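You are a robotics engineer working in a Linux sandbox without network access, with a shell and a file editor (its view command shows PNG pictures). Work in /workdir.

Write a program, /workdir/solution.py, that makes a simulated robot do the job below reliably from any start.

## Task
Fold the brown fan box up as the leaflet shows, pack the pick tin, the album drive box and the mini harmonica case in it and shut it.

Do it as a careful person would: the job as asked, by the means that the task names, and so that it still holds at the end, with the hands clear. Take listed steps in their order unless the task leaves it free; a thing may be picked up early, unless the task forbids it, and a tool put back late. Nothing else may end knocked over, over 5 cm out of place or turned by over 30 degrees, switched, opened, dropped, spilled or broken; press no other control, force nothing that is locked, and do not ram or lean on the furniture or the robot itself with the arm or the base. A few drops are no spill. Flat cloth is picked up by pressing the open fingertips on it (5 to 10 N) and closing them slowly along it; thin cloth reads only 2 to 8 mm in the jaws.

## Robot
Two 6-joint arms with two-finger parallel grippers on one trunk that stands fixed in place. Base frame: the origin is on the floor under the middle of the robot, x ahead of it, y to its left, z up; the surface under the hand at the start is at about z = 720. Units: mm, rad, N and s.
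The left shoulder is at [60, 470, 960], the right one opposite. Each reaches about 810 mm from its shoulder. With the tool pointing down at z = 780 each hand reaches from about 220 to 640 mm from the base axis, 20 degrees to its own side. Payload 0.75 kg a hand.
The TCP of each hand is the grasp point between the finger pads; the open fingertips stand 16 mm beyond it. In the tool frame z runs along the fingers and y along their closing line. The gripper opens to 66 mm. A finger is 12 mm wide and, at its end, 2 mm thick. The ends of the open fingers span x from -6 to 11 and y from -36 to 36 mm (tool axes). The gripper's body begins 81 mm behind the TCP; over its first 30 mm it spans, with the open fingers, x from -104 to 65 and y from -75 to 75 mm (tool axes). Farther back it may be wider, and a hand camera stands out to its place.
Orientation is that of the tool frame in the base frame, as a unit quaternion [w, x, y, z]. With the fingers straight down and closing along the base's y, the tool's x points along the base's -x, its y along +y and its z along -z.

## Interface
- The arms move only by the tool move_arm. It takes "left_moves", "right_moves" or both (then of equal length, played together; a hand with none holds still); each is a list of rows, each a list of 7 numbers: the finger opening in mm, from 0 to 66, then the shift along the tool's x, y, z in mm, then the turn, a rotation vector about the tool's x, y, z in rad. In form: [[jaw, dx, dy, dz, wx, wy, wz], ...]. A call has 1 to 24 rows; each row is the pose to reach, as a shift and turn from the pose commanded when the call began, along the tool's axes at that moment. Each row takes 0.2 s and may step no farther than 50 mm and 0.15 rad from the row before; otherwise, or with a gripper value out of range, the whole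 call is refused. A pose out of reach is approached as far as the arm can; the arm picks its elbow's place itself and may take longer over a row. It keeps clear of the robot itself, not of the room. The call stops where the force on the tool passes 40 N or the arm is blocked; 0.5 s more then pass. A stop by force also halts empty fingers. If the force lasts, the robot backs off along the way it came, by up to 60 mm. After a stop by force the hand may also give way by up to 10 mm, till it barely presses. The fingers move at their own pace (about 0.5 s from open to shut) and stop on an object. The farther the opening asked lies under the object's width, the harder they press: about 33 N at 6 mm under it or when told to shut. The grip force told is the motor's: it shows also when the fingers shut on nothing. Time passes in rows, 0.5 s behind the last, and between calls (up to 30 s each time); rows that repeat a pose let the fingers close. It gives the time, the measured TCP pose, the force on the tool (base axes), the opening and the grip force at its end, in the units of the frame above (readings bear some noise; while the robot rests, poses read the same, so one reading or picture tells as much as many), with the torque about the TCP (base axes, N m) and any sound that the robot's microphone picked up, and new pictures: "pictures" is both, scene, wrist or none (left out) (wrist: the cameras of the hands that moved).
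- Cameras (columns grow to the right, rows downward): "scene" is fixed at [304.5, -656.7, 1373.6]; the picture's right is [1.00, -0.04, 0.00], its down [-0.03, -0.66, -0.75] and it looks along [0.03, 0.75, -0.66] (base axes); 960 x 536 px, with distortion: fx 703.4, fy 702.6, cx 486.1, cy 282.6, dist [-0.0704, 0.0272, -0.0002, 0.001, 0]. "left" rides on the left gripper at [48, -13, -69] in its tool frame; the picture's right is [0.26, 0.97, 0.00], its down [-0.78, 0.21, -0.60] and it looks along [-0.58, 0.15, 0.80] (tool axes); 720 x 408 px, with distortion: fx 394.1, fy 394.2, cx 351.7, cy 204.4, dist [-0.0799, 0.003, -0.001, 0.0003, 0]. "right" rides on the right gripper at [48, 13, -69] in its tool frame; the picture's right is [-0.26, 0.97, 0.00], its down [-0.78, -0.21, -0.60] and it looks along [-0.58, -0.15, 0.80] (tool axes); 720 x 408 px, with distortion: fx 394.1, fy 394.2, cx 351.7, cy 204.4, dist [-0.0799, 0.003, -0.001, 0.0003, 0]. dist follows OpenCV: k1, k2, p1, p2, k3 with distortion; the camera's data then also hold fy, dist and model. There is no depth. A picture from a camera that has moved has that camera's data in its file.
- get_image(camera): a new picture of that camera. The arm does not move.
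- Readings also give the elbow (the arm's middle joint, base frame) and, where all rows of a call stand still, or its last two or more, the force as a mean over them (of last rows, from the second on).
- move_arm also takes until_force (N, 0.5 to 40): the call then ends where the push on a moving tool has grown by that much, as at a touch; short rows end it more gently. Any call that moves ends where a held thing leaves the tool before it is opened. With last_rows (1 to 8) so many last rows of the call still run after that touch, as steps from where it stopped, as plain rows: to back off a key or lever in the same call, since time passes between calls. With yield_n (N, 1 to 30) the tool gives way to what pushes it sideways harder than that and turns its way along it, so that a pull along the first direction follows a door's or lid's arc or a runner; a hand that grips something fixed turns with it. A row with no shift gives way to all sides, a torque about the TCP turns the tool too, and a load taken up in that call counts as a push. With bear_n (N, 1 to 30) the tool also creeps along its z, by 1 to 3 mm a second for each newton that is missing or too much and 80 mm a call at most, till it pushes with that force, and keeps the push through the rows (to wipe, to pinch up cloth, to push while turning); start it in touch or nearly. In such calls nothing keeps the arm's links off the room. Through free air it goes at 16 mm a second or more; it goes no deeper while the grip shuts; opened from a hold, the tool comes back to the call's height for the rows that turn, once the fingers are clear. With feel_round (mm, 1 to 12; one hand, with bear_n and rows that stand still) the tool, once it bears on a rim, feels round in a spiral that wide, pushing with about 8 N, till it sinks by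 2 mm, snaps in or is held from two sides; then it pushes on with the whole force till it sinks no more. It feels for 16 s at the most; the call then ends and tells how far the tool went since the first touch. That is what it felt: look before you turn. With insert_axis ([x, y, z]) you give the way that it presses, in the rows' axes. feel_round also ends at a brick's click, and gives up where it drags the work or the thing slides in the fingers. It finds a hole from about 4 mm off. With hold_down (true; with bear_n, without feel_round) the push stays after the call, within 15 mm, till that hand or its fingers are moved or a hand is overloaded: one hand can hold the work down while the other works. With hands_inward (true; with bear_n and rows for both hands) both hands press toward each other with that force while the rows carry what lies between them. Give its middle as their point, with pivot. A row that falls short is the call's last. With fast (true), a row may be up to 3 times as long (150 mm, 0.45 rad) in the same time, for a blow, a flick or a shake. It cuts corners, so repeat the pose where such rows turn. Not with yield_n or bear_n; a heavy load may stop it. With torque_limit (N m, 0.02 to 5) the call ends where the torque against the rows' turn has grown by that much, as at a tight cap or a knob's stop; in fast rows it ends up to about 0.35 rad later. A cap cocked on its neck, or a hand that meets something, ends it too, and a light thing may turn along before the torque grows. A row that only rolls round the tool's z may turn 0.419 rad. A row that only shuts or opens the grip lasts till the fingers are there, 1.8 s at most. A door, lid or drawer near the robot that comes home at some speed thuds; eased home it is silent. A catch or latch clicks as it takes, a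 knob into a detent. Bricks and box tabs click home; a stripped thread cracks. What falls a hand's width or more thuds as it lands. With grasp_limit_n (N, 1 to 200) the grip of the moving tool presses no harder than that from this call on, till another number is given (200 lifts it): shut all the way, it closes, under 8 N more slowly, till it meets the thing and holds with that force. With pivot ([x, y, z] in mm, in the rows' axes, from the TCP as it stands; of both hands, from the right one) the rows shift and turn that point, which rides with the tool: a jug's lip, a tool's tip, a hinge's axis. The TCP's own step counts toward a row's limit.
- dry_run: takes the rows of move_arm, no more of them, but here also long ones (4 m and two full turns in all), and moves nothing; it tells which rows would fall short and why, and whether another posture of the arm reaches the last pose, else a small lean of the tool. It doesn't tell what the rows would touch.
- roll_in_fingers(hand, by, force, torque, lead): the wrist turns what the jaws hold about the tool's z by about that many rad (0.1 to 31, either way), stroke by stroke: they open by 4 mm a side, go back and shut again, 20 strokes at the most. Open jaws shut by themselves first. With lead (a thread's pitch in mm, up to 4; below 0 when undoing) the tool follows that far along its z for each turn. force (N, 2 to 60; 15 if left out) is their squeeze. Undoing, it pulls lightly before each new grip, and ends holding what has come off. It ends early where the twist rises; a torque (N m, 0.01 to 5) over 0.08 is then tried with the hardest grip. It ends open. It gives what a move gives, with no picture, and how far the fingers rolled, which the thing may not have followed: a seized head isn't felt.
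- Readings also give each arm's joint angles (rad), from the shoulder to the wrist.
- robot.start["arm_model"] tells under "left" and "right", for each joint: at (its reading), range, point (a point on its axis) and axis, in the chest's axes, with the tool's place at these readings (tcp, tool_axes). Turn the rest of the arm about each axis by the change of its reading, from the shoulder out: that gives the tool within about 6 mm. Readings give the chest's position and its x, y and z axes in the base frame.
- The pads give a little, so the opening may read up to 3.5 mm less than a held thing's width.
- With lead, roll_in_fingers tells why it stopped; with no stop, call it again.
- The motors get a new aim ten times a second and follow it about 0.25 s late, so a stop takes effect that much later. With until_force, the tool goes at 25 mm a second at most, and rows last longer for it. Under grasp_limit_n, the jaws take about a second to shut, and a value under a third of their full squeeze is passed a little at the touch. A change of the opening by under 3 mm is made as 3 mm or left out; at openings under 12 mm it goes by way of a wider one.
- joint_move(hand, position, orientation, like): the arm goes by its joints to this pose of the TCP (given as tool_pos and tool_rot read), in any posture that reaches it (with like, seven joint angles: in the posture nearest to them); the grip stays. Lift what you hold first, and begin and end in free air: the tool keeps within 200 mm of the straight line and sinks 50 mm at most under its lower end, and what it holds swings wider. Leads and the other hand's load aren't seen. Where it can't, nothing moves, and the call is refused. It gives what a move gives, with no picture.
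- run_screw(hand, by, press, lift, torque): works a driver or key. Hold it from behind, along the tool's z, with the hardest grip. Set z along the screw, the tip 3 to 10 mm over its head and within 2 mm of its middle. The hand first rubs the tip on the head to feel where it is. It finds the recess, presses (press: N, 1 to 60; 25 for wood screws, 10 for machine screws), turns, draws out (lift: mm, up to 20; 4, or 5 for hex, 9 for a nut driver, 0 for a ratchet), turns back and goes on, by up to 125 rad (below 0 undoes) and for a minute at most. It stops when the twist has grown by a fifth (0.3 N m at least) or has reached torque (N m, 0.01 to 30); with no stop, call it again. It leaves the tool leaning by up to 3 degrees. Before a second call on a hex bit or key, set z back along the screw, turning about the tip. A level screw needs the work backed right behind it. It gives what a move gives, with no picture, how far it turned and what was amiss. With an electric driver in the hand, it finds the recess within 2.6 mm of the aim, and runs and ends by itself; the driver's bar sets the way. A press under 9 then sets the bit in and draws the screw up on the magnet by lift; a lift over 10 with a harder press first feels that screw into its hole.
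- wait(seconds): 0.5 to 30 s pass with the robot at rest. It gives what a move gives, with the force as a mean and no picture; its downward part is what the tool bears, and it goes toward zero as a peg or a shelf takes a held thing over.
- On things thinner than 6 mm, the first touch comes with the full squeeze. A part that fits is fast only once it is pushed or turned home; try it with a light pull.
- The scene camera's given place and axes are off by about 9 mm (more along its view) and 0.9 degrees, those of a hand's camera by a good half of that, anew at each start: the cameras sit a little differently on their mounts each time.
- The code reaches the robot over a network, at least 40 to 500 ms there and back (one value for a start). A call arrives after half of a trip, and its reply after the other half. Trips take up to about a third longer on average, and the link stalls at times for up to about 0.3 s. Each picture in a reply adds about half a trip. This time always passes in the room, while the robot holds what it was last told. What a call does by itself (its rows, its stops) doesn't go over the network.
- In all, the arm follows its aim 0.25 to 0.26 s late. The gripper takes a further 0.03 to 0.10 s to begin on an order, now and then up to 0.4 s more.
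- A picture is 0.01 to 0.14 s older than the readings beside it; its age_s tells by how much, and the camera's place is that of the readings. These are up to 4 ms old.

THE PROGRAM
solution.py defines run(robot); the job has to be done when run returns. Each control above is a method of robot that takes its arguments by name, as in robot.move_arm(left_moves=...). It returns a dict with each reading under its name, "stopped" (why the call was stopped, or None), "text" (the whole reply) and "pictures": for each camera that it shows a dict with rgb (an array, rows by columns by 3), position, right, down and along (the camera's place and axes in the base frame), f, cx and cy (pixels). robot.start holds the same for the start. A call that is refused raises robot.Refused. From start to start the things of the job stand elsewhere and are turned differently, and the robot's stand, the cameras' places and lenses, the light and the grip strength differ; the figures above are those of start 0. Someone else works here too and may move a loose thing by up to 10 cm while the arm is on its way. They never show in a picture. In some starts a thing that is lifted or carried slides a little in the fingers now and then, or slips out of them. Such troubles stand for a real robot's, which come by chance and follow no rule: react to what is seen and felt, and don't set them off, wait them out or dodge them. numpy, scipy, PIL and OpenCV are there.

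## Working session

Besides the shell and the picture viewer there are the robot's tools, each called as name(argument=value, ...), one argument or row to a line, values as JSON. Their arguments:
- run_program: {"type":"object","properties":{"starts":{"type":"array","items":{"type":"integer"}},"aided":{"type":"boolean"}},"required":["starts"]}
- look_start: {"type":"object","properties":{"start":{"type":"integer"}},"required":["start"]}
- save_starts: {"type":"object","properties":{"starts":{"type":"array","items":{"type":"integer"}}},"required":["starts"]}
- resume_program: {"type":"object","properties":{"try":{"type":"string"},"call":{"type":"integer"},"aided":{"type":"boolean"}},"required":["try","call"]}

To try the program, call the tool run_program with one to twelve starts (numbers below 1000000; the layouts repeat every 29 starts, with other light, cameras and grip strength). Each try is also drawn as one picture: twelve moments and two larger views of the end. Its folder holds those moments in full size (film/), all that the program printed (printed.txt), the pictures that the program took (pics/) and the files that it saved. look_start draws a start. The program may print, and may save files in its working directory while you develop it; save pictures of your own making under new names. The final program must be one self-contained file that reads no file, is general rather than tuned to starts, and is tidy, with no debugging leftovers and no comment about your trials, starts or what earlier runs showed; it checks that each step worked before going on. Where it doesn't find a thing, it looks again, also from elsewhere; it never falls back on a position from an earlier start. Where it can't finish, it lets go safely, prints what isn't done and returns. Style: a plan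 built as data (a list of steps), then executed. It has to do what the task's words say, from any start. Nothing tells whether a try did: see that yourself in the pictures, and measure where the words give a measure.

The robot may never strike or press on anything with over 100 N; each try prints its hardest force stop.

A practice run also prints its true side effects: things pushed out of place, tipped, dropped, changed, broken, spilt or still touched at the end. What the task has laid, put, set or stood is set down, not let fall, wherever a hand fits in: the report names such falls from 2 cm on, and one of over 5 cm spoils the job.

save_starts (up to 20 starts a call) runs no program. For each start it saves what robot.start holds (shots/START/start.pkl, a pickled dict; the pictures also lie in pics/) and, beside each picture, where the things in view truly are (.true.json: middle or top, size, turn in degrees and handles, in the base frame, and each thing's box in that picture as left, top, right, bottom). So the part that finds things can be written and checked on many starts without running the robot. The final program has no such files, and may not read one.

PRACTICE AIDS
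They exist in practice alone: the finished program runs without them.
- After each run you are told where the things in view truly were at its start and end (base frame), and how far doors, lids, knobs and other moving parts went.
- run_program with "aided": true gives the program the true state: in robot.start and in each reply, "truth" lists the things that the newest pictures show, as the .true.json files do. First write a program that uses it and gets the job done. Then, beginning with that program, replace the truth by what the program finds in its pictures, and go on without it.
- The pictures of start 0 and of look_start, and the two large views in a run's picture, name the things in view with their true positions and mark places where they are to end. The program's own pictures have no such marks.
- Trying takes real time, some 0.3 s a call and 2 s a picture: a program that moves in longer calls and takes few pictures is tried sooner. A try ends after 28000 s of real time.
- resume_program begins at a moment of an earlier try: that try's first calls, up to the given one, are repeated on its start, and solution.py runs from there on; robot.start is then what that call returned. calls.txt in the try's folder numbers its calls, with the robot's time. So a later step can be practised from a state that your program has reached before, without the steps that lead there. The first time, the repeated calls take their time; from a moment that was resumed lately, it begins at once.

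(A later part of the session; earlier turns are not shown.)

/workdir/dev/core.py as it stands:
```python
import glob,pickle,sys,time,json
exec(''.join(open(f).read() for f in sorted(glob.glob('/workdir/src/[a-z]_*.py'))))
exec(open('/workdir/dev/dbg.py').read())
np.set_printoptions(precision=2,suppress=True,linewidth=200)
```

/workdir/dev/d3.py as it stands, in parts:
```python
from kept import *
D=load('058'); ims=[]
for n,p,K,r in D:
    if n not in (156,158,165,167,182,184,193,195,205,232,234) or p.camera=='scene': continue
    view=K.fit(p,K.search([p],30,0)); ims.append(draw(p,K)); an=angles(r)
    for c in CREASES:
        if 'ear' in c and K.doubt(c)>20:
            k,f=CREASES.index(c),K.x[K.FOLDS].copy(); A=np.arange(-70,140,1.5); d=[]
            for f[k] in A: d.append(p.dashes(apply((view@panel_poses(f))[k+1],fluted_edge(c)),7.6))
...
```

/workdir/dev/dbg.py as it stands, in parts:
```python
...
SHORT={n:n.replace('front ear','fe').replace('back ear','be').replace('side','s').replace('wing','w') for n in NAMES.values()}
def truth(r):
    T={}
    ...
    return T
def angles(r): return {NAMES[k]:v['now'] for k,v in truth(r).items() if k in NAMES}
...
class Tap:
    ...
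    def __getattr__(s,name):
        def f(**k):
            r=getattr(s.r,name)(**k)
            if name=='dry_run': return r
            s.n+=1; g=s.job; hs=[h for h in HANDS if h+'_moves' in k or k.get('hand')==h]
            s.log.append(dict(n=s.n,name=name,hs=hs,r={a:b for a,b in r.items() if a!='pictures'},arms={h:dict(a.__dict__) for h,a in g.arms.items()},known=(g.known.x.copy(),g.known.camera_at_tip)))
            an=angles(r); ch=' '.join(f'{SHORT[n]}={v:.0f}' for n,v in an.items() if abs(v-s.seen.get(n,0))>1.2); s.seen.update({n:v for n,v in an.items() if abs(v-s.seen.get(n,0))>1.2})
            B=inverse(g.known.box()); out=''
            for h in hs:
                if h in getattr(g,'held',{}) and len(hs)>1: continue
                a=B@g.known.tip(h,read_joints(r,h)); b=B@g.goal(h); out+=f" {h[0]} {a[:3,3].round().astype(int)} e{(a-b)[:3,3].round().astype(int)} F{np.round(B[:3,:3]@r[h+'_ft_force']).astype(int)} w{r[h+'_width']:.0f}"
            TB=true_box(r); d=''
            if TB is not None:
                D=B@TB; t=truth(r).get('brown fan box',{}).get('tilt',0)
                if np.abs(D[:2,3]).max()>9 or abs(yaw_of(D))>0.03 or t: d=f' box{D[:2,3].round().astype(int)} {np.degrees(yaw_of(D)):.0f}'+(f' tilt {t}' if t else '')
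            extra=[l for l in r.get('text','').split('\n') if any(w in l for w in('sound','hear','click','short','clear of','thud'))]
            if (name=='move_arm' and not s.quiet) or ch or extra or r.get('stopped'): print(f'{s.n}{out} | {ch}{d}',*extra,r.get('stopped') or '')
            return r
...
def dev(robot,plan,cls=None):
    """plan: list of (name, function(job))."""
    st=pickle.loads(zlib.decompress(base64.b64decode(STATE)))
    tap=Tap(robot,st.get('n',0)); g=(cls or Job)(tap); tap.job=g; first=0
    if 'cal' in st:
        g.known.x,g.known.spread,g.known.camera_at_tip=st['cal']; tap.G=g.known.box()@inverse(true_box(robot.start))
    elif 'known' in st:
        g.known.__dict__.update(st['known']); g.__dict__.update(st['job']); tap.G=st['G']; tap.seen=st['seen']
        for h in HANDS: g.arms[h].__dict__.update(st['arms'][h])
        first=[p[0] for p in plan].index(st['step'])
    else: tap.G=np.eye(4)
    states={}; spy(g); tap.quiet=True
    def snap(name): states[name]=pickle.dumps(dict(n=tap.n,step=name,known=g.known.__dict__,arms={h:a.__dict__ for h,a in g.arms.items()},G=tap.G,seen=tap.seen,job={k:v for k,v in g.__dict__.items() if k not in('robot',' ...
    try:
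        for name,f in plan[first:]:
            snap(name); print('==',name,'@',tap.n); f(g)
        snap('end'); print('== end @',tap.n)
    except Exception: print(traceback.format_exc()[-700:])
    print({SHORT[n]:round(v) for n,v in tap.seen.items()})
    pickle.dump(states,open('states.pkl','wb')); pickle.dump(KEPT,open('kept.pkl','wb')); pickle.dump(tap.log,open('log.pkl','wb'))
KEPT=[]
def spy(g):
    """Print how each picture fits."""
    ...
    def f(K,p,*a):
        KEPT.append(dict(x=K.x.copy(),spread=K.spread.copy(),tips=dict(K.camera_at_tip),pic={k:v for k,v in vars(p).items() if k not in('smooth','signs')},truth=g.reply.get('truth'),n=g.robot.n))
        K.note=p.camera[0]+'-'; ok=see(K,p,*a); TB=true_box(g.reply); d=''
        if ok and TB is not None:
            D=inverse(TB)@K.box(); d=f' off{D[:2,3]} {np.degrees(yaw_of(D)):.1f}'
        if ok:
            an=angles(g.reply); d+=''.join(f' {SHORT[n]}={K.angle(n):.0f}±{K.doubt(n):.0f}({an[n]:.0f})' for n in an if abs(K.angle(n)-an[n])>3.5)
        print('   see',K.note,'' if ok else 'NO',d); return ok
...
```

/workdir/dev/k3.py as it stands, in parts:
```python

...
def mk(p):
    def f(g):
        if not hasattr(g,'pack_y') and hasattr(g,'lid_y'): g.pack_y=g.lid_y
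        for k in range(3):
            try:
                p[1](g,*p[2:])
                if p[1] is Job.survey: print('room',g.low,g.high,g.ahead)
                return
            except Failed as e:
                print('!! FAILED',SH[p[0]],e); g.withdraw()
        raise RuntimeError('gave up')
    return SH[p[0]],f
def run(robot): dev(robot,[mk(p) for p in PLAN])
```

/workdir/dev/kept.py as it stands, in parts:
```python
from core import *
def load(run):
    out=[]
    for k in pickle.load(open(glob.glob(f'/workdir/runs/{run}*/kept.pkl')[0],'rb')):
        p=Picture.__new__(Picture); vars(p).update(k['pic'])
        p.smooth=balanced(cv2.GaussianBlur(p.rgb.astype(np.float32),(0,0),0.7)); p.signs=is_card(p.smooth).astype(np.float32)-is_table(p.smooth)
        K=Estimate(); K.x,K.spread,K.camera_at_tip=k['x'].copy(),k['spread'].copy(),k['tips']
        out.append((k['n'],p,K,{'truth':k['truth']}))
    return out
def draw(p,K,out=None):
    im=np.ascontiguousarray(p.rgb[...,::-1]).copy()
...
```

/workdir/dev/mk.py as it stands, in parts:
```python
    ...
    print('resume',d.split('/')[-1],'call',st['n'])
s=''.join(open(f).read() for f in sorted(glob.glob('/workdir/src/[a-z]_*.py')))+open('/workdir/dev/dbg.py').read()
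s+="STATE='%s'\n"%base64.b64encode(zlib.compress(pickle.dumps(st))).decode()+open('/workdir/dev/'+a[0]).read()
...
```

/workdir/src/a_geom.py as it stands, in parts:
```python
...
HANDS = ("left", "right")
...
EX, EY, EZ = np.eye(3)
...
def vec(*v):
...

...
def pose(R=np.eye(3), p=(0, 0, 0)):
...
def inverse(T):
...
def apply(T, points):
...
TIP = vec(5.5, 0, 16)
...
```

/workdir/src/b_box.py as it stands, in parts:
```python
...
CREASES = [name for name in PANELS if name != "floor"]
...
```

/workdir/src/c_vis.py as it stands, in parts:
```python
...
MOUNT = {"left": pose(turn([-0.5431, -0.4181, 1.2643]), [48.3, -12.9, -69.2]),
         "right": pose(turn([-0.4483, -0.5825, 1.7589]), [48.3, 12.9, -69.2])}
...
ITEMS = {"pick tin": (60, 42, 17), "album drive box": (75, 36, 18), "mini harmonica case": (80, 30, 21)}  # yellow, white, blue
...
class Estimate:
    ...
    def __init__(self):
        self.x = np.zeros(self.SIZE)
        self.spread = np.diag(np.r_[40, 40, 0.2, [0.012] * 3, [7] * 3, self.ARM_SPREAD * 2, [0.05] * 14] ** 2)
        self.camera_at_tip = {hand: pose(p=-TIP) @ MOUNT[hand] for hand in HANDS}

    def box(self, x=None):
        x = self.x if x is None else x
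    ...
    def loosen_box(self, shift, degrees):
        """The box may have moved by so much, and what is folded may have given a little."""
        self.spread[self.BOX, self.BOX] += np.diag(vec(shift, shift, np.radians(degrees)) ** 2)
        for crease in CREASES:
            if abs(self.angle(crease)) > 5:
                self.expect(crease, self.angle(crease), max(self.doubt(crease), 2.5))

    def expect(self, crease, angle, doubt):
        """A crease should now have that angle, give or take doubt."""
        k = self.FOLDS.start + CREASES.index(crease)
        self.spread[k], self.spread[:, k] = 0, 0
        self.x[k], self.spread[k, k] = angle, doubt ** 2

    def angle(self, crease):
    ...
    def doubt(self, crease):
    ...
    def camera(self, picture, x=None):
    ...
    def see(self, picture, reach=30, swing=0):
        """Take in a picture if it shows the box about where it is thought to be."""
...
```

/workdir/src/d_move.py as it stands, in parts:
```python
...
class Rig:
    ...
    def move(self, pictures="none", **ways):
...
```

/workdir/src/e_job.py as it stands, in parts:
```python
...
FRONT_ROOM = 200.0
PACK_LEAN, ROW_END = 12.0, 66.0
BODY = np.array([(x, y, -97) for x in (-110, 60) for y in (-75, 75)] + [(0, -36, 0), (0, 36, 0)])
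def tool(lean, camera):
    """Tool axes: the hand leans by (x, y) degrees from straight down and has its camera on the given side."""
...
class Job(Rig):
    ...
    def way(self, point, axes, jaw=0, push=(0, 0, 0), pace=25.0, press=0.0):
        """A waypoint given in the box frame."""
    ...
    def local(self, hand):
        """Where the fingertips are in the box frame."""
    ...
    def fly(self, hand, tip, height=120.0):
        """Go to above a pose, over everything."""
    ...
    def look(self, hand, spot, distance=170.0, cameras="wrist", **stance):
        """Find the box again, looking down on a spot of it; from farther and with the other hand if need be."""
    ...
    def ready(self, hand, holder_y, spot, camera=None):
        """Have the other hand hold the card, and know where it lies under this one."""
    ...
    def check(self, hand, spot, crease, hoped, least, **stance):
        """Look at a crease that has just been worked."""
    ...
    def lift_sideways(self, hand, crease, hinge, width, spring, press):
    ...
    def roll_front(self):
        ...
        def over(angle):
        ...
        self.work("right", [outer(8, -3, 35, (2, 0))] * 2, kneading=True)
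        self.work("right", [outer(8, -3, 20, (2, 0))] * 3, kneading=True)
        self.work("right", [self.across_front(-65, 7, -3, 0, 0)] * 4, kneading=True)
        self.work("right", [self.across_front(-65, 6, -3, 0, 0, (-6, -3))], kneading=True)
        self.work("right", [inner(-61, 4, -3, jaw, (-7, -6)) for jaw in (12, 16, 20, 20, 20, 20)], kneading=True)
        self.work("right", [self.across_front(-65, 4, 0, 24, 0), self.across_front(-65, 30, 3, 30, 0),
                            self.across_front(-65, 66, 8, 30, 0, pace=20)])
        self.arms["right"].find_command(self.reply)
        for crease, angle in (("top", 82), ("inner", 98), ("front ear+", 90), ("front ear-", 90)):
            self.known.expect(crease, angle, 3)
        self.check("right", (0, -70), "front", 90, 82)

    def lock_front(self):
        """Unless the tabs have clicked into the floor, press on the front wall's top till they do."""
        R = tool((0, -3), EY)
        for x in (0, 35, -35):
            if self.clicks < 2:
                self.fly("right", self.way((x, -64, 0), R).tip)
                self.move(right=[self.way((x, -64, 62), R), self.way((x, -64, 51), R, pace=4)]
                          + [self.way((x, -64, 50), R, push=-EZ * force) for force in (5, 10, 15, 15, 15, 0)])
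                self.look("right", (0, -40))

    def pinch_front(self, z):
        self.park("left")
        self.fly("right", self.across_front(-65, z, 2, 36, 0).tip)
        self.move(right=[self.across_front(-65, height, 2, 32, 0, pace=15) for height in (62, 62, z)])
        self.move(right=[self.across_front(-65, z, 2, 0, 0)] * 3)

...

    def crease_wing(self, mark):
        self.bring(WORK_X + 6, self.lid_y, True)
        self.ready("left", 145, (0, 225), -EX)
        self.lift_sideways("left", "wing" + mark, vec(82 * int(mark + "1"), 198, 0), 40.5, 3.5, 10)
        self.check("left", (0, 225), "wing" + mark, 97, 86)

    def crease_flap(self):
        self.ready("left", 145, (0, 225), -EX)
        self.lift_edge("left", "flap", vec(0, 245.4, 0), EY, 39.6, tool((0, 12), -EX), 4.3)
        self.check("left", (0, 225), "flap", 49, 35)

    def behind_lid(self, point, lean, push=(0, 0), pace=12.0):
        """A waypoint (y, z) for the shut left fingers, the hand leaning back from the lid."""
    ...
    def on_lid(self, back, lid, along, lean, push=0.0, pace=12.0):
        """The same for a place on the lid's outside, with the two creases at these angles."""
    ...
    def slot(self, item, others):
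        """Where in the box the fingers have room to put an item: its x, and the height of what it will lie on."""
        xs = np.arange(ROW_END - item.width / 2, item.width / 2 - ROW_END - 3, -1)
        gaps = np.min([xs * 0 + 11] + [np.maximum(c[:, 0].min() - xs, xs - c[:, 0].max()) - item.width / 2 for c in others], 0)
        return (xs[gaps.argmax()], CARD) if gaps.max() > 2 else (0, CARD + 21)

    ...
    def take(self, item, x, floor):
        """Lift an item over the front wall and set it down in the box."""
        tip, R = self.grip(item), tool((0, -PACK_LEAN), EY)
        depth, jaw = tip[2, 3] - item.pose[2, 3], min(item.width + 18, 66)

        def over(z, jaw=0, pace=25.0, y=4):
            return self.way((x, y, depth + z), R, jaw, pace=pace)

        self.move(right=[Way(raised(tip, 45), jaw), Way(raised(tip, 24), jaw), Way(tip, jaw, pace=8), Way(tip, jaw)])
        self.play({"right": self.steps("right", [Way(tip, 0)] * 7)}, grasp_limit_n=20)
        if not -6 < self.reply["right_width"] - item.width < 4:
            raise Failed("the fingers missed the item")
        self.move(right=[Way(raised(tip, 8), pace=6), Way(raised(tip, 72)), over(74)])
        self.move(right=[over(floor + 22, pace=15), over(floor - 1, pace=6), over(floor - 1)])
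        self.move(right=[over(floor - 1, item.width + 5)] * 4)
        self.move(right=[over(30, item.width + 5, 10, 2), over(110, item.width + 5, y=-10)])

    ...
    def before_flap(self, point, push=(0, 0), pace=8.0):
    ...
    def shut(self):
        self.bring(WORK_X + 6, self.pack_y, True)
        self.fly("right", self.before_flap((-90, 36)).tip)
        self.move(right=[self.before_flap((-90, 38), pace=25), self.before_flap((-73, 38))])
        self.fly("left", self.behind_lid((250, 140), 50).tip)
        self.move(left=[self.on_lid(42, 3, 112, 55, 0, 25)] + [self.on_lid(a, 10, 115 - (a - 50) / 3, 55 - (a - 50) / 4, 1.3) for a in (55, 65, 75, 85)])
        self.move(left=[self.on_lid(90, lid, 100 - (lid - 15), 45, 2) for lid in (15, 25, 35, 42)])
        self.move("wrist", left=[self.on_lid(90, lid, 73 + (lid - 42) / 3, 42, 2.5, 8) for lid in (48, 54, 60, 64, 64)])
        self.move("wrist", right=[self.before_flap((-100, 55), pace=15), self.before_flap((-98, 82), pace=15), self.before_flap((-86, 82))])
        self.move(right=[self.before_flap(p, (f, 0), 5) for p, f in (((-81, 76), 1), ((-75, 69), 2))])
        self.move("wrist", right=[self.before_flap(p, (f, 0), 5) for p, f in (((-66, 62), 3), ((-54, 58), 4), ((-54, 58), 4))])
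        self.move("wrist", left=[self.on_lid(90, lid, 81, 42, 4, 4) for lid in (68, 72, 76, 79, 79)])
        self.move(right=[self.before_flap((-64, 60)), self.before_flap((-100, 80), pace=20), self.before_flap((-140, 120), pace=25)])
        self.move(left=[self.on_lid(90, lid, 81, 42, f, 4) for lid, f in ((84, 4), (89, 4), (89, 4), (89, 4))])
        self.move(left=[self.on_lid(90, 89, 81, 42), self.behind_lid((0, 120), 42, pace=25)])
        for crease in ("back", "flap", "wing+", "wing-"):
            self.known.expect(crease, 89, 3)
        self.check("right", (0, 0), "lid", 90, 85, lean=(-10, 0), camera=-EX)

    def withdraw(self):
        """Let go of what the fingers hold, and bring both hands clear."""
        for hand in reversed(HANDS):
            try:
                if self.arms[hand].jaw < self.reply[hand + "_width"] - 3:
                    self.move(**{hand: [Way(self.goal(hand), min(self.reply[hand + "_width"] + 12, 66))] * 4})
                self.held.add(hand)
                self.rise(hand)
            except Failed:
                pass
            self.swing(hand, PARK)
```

```bash
cd /workdir && sed -n 1,42p runs/059_start0/printed.txt | cut -c1-170; cat dev/d3.py | head -3 >/dev/null; cd dev; cat > v1.py <<'EOF'
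from kept import *
ims=[]; done=set()
for n,p,K,r in load(sys.argv[1]):
    key=f'{n}{p.camera[0]}'
    if key not in sys.argv[2:] or key in done: continue
    done.add(key); K.note=''; ok=K.see(p); print(key,ok,K.note); ims.append(cv2.resize(draw(p,K),(720,408)))
ims+=ims[:1]*(len(ims)%2)
cv2.imwrite('/tmp/m.png',np.vstack([np.hstack(ims[i:i+2]) for i in range(0,len(ims),2)]))
EOF
python -c "
from kept import *
print([(n,p.camera[0]) for n,p,K,r in load('059')])"
```

```text
== lock @ 234
236 r [ -1 -63  51] e[-1  1  1] F[ 1  1 -2] w0 | top=87 inner=92 heard: click, click 
   see r152/0/2   off[-3.9  0.3] 0.3 inner=96±25(92) front=85±2(89) top=78±3(87) fe+=85±25(90) fe-=85±25(90)
== w+ @ 239
   see l305/1/3   off[-4.2 -2.5] 0.4 top=76±3(87) fe+=85±25(90) fe-=85±25(90)
   see l125/0/2   off[-5.8 -0.1] 0.2 top=76±3(87)
259 l [ 72 201  38] e[-5  3  2] F[14  1  1] w66 | w+=52 
260 l [ 97 198  20] e[0 0 1] F[-5  3  4] w66 | w+=22 
262 l [ 42 196  35] e[-7 -2  0] F[11 -4 -6] w66 | w+=101 
263 l [ 22 197  27] e[-6 -1  1] F[ 5 -1  3] w66 | w+=143 
264 l [ 11 197  13] e[-14  -1  -8] F[4 0 6] w66 | w+=172 
272 l [ 72 198  55] e[-1  0 -1] F[-6  3  2] w66 | w+=103 
   see l106/0/2   off[-6.8 -0.4] 0.4 w+=97±25(103) top=76±3(87)
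   see l123/0/0   off[-6.4 -0.9] 0.4 w+=97±25(103) top=76±3(87)
== w- @ 277
281 l [-78 207  28] e[ 3  9 -5] F[-15   3   1] w66 | w-=36 box[-8 -1] -5 
282 l [-101  202   14] e[ 0  4 -3] F[1 1 2] w66 | w-=13 box[-8  0] -5 
284 l [-48 198  33] e[ 4  0 -1] F[-8  3  5] w66 | w-=88 box[-8  0] -5 
285 l [-29 199  23] e[ 2  1 -1] F[-6  1  6] w66 | w-=136 box[-8  0] -5 
286 l [-22 204  17] e[ 6  6 -4] F[-5  0  4] w66 | w-=158 box[-8  0] -5 
287 l [-20 205  12] e[ 6  7 -4] F[-1  2  6] w66 | w-=170 box[-8  0] -5 
288 l [-20 205  11] e[ 7  7 -4] F[1 1 6] w66 | w-=172 box[-8  0] -5 
294 l [-77 200  55] e[0 2 1] F[ 5 -3 -4] w66 | w-=103 box[-8  1] -5 
   see l77/0/13   off[-2.9 -0.2] 0.7 w+=97±25(103) top=76±3(87)
== flap @ 297
301 l [-11 222  35] e[-11 -21   0] F[ 0  0 -6] w66 | flap=9 
305 l [ -5 235  35] e[ -5 -12   0] F[ 3  4 -6] w66 | flap=57 
306 l [ -4 267  19] e[-4  0  1] F[2 0 2] w66 | flap=26 
308 l [ -4 216  33] e[-4 -3 -1] F[-6  8  3] w66 | flap=83 
309 l [  2 220 122] e[2 1 2] F[ 1  0 -5] w66 | flap=40 
   see l- NO 
   see l- NO 
   see l100/0/3   off[-3.2 -0.6] 0.7 w+=97±25(103) flap=45±4(40) top=76±3(87)
   see s312/0/2   off[-5.4 -1.5] 0.7 w+=97±25(103) top=76±3(87)
== back @ 313
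318 r [  0 -67  26] e[ 0 -2 -1] F[-1 -2  5] w9 | inner=94 box[6 2] -1 tilt 1 
   see l213/2/2   off[-5.7 -1.9] 0.7 top=75±3(86) w+=97±25(103)
332 l [ -2 208  65] e[-2  0 -1] F[-4  2  2] w0 r [  3 -64  16] e[3 1 2] F[-5 -7  2] w8 | lid=12 back=16 box[11  3] -1 tilt 5 
333 l [ -2  43 144] e[-2  0  0] F[-4  6  4] w0 | back=90 box[11  3] -1 tilt 5 
334 l [ -1  27 135] e[-1  2 -3] F[-3  6  1] w0 | lid=24 flap=39 box[12  2] -0 tilt 4 
336 l [  1 258 151] e[1 1 0] F[ 6 -3 -4] w0 | lid=10 back=46 box[9 4] -0 tilt 3 
337 r [  1 -64  13] e[ 1  1 -1] F[-3 -2  1] w30 | back=42 box[9 3] 0 
[(239, 'r'), (250, 'l'), (255, 'l'), (275, 'l'), (277, 'l'), (297, 'l'), (311, 'l'), (311, 'l'), (313, 'l'), (313, 's'), (324, 'l'), (341, 'r'), (343, 'r'), (355, 'r')]
```

```bash
cd /workdir && python - <<'EOF'
p='src/c_vis.py'; s=open(p).read()
s=s.replace('''        for crease in CREASES:
            if abs(self.angle(crease)) > 5:
                self.expect(crease, self.angle(crease), max(self.doubt(crease), 2.5))
''','''        for crease in CREASES:
            if abs(self.angle(crease)) > 1 and crease not in self.locked:
                self.expect(crease, self.angle(crease), max(self.doubt(crease), 2.5))

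    def lock(self, angles):
        """These creases are now held at these angles by other panels."""
        for crease, angle in angles.items():
            self.expect(crease, angle, 0.7)
            self.locked.add(crease)
''')
s=s.replace('''        self.camera_at_tip = {hand: pose(p=-TIP) @ MOUNT[hand] for hand in HANDS}
''','''        self.camera_at_tip = {hand: pose(p=-TIP) @ MOUNT[hand] for hand in HANDS}
        self.locked = set()
''')
open(p,'w').write(s)
p='src/e_job.py'; s=open(p).read()
s=s.replace('''        for crease, angle in (("top", 82), ("inner", 98), ("front ear+", 90), ("front ear-", 90)):
            self.known.expect(crease, angle, 3)
        self.check("right", (0, -70), "front", 90, 82)
''','''        self.known.expect("top", 82, 3)
        self.known.expect("inner", 98, 3)
        self.check("right", (0, -30), "front", 90, 80)
        self.known.lock({"front": 89.5, "top": 84, "inner": 95, "front ear+": 90, "front ear-": 90, "side+": 90, "side-": 90})
''')
s=s.replace('''        self.lift_sideways("left", "wing" + mark, vec(82 * int(mark + "1"), 198, 0), 40.5, 3.5, 10)
        self.check("left", (0, 225), "wing" + mark, 97, 86)''','''        self.lift_sideways("left", "wing" + mark, vec(82 * s, 198, 0), 40.5, 3.5, 10)
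        self.check("left", (-30 * s, 270), "wing" + mark, 100, 86)''').replace('''    def crease_wing(self, mark):
''','''    def crease_wing(self, mark):
        s = int(mark + "1")
''').replace('''self.check("left", (0, 225), "flap", 49, 35)''','''self.check("left", (0, 270), "flap", 45, 33)''').replace('self.ready("left", 145, (0, 225), -EX)','self.ready("left", 145, (0, 260), -EX)')
s=s.replace("PACK_LEAN, ROW_END = 12.0, 66.0","PACK_LEAN, ROW_END = 12.0, 62.0").replace("[xs * 0 + 11]","[xs * 0 + 9]")
open(p,'w').write(s)
p='dev/dbg.py'; s=open(p).read()
s=s.replace("k not in('robot','reply','known','arms')","k not in('robot','reply','known','arms','last_seen')")
s=s.replace("KEPT.append(dict(x=K.x.copy(),","KEPT.append(dict(locked=set(K.locked),x=K.x.copy(),")
s=s.replace("if abs(K.angle(n)-an[n])>3.5)","if abs(K.angle(n)-an[n])>max(3.5,K.doubt(n)*0.6))")
s=s.replace("            extra=[l for l","""            for n,v in truth(r).items():
                if n in ITEMS or n=='merchandise tray':
                    c=vec(*v['centre']); o=s.seen.setdefault('@'+n,c)
                    if np.abs(c-o).max()>2.5: s.seen['@'+n]=c; ch+=f" {n[:3]}->{(apply(inverse(TB),c) if TB is not None else c).round().astype(int)} y{v['yaw']:.0f}"+(f" t{v['tilt']}" if v['tilt'] else '')
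            extra=[l for l""")
s=s.replace("print({SHORT[n]:round(v) for n,v in tap.seen.items()})","print(*[f'{SHORT[n]}={v:.0f}' for n,v in tap.seen.items() if n in SHORT])")
open(p,'w').write(s)
p='dev/kept.py'; s=open(p).read()
s=s.replace("k['tips']\n","k['tips']; K.locked=k.get('locked',set())\n"); open(p,'w').write(s)
p='dev/k3.py'; s=open(p).read()
s=s.replace("        if not hasattr(g,'pack_y') and hasattr(g,'lid_y'): g.pack_y=g.lid_y\n","""        if p[1] is Job.pack: g.known.lock({"front": 89.5, "top": 84, "inner": 95, "front ear+": 90, "front ear-": 90, "side+": 90, "side-": 90})\n"""); open(p,'w').write(s)
EOF
python dev/mk.py k3.py 059 tin
```

```text
resume 059_start0 call 341
```

resume_program(
  try="059_start0",
  call=341,
  aided=true,
)

```text
start 0: the program ran to its end; ended at 807 s after 59 calls; force stops 0; side effects: none; picture: runs/060_start0/film.png
truly, at the start (base frame, mm): brown fan box middle [345.0, 195.0, 721.0], turned 152.0 degrees; pick tin middle [312.0, -200.0, 732.0], turned -94.0 degrees; brown fan box inside top [344.0, 193.0, 723.0], turned 152.0 degrees; album drive box middle [386.0, -200.0, 733.0], turned -90.0 degrees; mini harmonica case middle [456.0, -200.0, 734.0], turned -86.0 degrees; merchandise tray middle [384.0, -200.0, 725.0], turned -90.0 degrees; folded tour t-shirt middle [431.0, -391.0, 772.0], turned -90.0 degrees; folded tour t-shirt middle [427.0, -389.0, 751.0], turned -89.0 degrees; brown fan box back wall middle [301.0, 113.0, 721.0], turned to -0.0 degrees (shut 90.0, open 0.0); brown fan box left lid wing middle [346.0, -15.0, 721.0], turned to 0.0 degrees (shut 90.0, open 0.0); folded tour t-shirt middle [427.0, -395.0, 730.0], turned -91.0 degrees; brown fan box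 right back ear middle [204.0, 166.0, 721.0], turned to 0.0 degrees (shut 90.0, open 0.0); brown fan box left back ear middle [398.0, 61.0, 721.0], turned to 0.0 degrees (shut 90.0, open 0.0); brown fan box right side middle [248.0, 247.0, 721.0], turned to 0.0 degrees (shut 90.0, open 0.0); brown fan box left side middle [443.0, 143.0, 721.0], turned to -0.0 degrees (shut 90.0, open 0.0); brown fan box lid middle [259.0, 35.0, 721.0], turned to -0.0 degrees (shut 90.0, open 0.0)
truly, at the end (base frame, mm): brown fan box middle [386.0, -31.0, 721.0], turned -2.0 degrees; folded tour t-shirt middle [431.0, -391.0, 772.0], turned -90.0 degrees; folded tour t-shirt middle [427.0, -389.0, 751.0], turned -89.0 degrees; merchandise tray middle [384.0, -200.0, 725.0], turned -90.0 degrees; brown fan box wall top middle [384.0, -97.0, 770.0], turned to 86.6 degrees (shut 90.0, open 0.0); brown fan box front wall middle [384.0, -100.0, 746.0], turned to 89.4 degrees (shut 90.0, open 0.0)
truly, parts that move: brown fan box back wall turns from 90 (shut) to 0 (open) degrees: -0 at the start, -1 to 90.5 on the way, 87.6 at the end; brown fan box left lid wing turns from 90 (shut) to 0 (open) degrees: 0 at the start, 0 to 172 on the way, 101.9 at the end; brown fan box right back ear turns from 90 (shut) to 0 (open) degrees: 0 at the start, 0 to 90 on the way, 89.5 at the end; brown fan box left back ear turns from 90 (shut) to 0 (open) degrees: 0 at the start, 0 to 90.1 on the way, 89.6 at the end; brown fan box right side turns from 90 (shut) to 0 (open) degrees: 0 at the start, 0 to 90.5 on the way, 90.4 at the end; brown fan box left side turns from 90 (shut) to 0 (open) degrees: -0 at the start, -0 to 90.2 on the way, 89.6 at the end; brown fan box lid turns from 90 (shut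) to 0 (open) degrees: -0 at the start, -0.7 to 94.5 on the way, 94.5 at the end; brown fan box inner wall turns from 90 (shut) to 0 (open) degrees: 99.5 at the start, 92.1 to 99.5 on the way, 92.6 at the end
== tin @ 341
   see r158/0/3   off[-4.7 -3. ] 0.3
349 r [ -78 -187    6] e[-3 -3 -3] F[-3 -2  2] w41 |  pic->[ -76 -183   12] y-94 
350 r [40  3 78] e[-1 -1 -1] F[-7 -7  1] w41 |  pic->[40  6 84] y-90 t1 
351 r [38  3  6] e[-3 -1  0] F[-6 -7  6] w41 |  pic->[37  5 12] y-90 
   see r171/0/1   off[-4.5 -2.4] 0.2
== album @ 355
   see r173/0/2   off[-4.5 -3.3] 0.2
362 r [-9  5 79] e[2 1 0] F[-6 -7  1] w35 |  alb->[-10   5  83] y-90 
363 r [-12   4   7] e[-1  0  1] F[-4 -7  6] w35 |  alb->[-12   3  12] y-90 
364 r [-12   4   6] e[-1  0 -1] F[-3 -4  3] w41 |  pic->[40  7 11] y-89 
   see r173/0/0   off[-4.7 -3. ] 0.2 be-=83±2(86)
== harm @ 367
   see r175/0/2   off[-4.3 -3. ] 0.2 be-=82±2(86)
374 r [-50   3  79] e[-1 -1  0] F[-4 -7  0] w29 |  min->[-50   4  87] y-89 
375 r [-50   5  11] e[-1  1  5] F[-4 -8 10] w29 |  min->[-49   5  17] y-89 
376 r [-50   3   5] e[-1 -1 -1] F[-3 -4  3] w35 | s-=89 pic->[42  7 11] y-90 alb->[ 1  5 12] y-91 min->[-47   6  13] y-90 
   see r176/0/4   off[-5.  -2.7] 0.2
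== shut @ 380
382 r [ -1 -74  35] e[-1 -1 -3] F[-5 -3  3] w18 |  pic->[42  7 11] y-90 alb->[ 2  5 12] y-91 min->[-46   5  13] y-90 
384 l [ -3  66 151] e[-3 -2 -2] F[-5  5  2] w0 | lid=15 back=84 
385 l [ -3  17 105] e[-3 -4  1] F[-4  5  5] w0 | lid=41 back=90 be-=90 be+=90 pic->[42  6 11] y-89 alb->[ 2  4 12] y-91 min->[-46   3  13] y-89 
386 l [-3 -1 83] e[-3  1 -3] F[-3  7  4] w0 | lid=64 
388 r [ -2 -78  65] e[-2 -3 -4] F[-5 -7  2] w0 | flap=59 
389 r [ -1 -59  51] e[-1 -5 -7] F[-1 -9 -1] w0 | lid=63 flap=95 
390 l [  2 -12  75] e[ 2 -3  7] F[-7 10 15] w0 | flap=126 lid=70 pic->[43  4 11] y-91 alb->[ 2  4 12] y-92 min->[-46   4  13] y-91 box[ 10 -11] -1 
391 r [   3 -141  121] e[ 3 -1  1] F[ 6  3 -4] w0 | lid=82 back=88 flap=94 box[ 10 -11] -1 
392 l [  0 -10  51] e[ 0  2 -4] F[-3  3  5] w0 | lid=94 flap=85 box[ 10 -11] -1 
   see r197/0/12   off[-5.   1.5] 0.6 w-=89±3(102) be-=80±1(90) flap=89±3(85) w+=89±3(102)
   see r233/0/2   off[-2.9 -0.9] 0.3 w-=89±3(102) be-=80±1(90) flap=89±3(85) w+=89±3(102)
== clear @ 398
== end @ 400
s-=89 fe-=89 be-=90 s+=91 be+=90 fe+=89 inner=94 top=87 front=90 w+=103 w-=103 flap=85 lid=94 back=88
```

View /workdir/runs/060_start0/film.png

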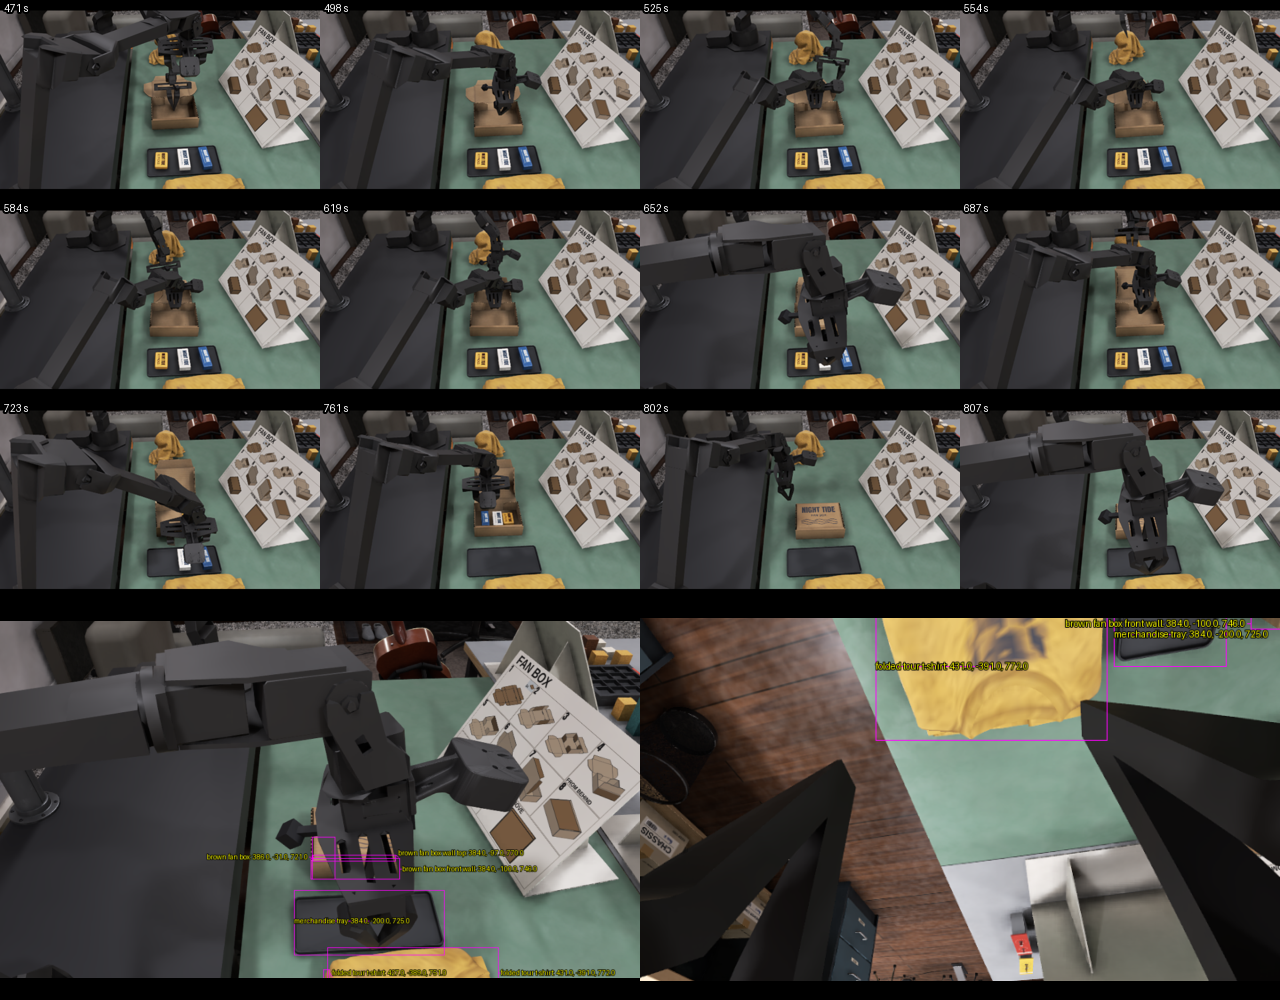

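```bash
cd /workdir && python - <<'EOF'
p='src/e_job.py'; s=open(p).read()
a=s.index('    def lock_front(self):'); b=s.index('    def pinch_front')
s=s[:a]+'''    def press_down(self, x, y, force):
        """Press on the box at the height of its rim with the ends of the shut fingers."""
        R = tool((0, -2), EY)
        self.fly("right", self.way((x, y, 0), R).tip)
        self.move(right=[self.way((x, y, 72), R), self.way((x, y, 51), R, pace=5)]
                  + [self.way((x, y, 50), R, push=-EZ * force * u) for u in (0.3, 0.7, 1, 1, 1, 0)])

    def lock_front(self):
        """Unless the tabs have clicked into the floor, press on the front wall's top till they do."""
        for x in (0, 35, -35):
            if self.clicks < 2:
                self.press_down(x, -64, 15)
                self.look("right", (0, -30))

'''+s[b:]
s=s.replace('''        xs = np.arange(ROW_END - item.width / 2, item.width / 2 - ROW_END - 3, -1)
        gaps = np.min([xs * 0 + 9] +''','''        xs = np.arange(ROW_END - item.width / 2, item.width / 2 - ROW_END - 5, -1)
        gaps = np.min([xs * 0 + 8] +''').replace("ROW_END = 12.0, 62.0","ROW_END = 12.0, 64.0")
s=s.replace('''        self.move(right=[over(floor + 22, pace=15), over(floor - 1, pace=6), over(floor - 1)])
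''','''        self.move(right=[over(floor + 26, pace=15)])
        x += np.clip(x - self.local("right")[0], -3, 3)
        self.move(right=[over(floor - 1, pace=6), over(floor - 1)])
''')
a=s.index('        self.move("wrist", left=[self.on_lid(90, lid, 73'); b=s.index('    def withdraw')
s=s[:a]+'''        self.move(left=[self.on_lid(90, lid, 73 + (lid - 42) / 3, 42, 2.5, 8) for lid in (48, 54, 60, 64, 64)])
        self.move(right=[self.before_flap(point, pace=15) for point in ((-100, 55), (-98, 82), (-86, 82))])
        self.move(right=[self.before_flap(point, (force, 0), 5)
                         for point, force in (((-81, 76), 1), ((-75, 70), 2), ((-66, 65), 3), ((-55, 62), 4), ((-55, 62), 4))])
        self.move(left=[self.on_lid(90, lid, 81, 42, 4, 4) for lid in (68, 72, 75, 77, 77)])
        self.move(right=[self.before_flap((-65, 64)), self.before_flap((-100, 82), pace=20), self.before_flap((-140, 120), pace=25)])
        self.move(left=[self.on_lid(90, lid, 81, 42, force, 4) for lid, force in ((81, 3), (85, 2), (85, 2), (85, 0))]
                  + [self.behind_lid((0, 120), 42, pace=25)])
        for crease, angle in (("back", 88), ("flap", 86), ("back ear+", 90), ("back ear-", 90)):
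            self.known.expect(crease, angle, 2)
        self.check("right", (0, 0), "lid", 88, 76, lean=(-10, 0), camera=-EX)
        self.press_down(0, -58, 8)
        self.check("right", (0, 0), "lid", 92, 86, lean=(-10, 0), camera=-EX)

'''+s[b:]
open(p,'w').write(s)
p='dev/dbg.py'; s=open(p).read()
s=s.replace("    states={}; spy(g); tap.quiet=True\n","    states={}; spy(g); tap.quiet=True\n    import sys,io; out=sys.stdout; sys.stdout=buf=io.StringIO()\n")
s=s.replace("    pickle.dump(states,","""    sys.stdout=out; open('full.txt','w').write(buf.getvalue()); L=buf.getvalue().split('\\n')
    print('\\n'.join([l[:170] for l in L if VERBOSE or l.startswith(('!!','room','== end')) or 'Error' in l or 'stopped' in l or 'thud' in l]+L[-2:-1]*(not VERBOSE)))
    pickle.dump(states,""").replace("KEPT=[]","KEPT=[]; VERBOSE=False")
s=s.replace("    except Exception: print(traceback.format_exc()[-700:])","    except Exception: print('!!',traceback.format_exc()[-500:].replace('\\n','\\n!! '))")
open(p,'w').write(s)
p='dev/k3.py'; s=open(p).read()
s=''.join(l for l in s.splitlines(True) if 'g.known.lock' not in l).replace("raise RuntimeError('gave up')","raise SystemExit").replace("def run(robot): dev(","def run(robot): dev(")
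open(p,'w').write(s)
p='dev/dbg.py'; s=open(p).read()
s=s.replace("    except Exception: print('!!',","    except SystemExit: print('!! gave up')\n    except Exception: print('!!',"); open(p,'w').write(s)
EOF
python dev/mk.py k3.py
```

```text
(no output)
```

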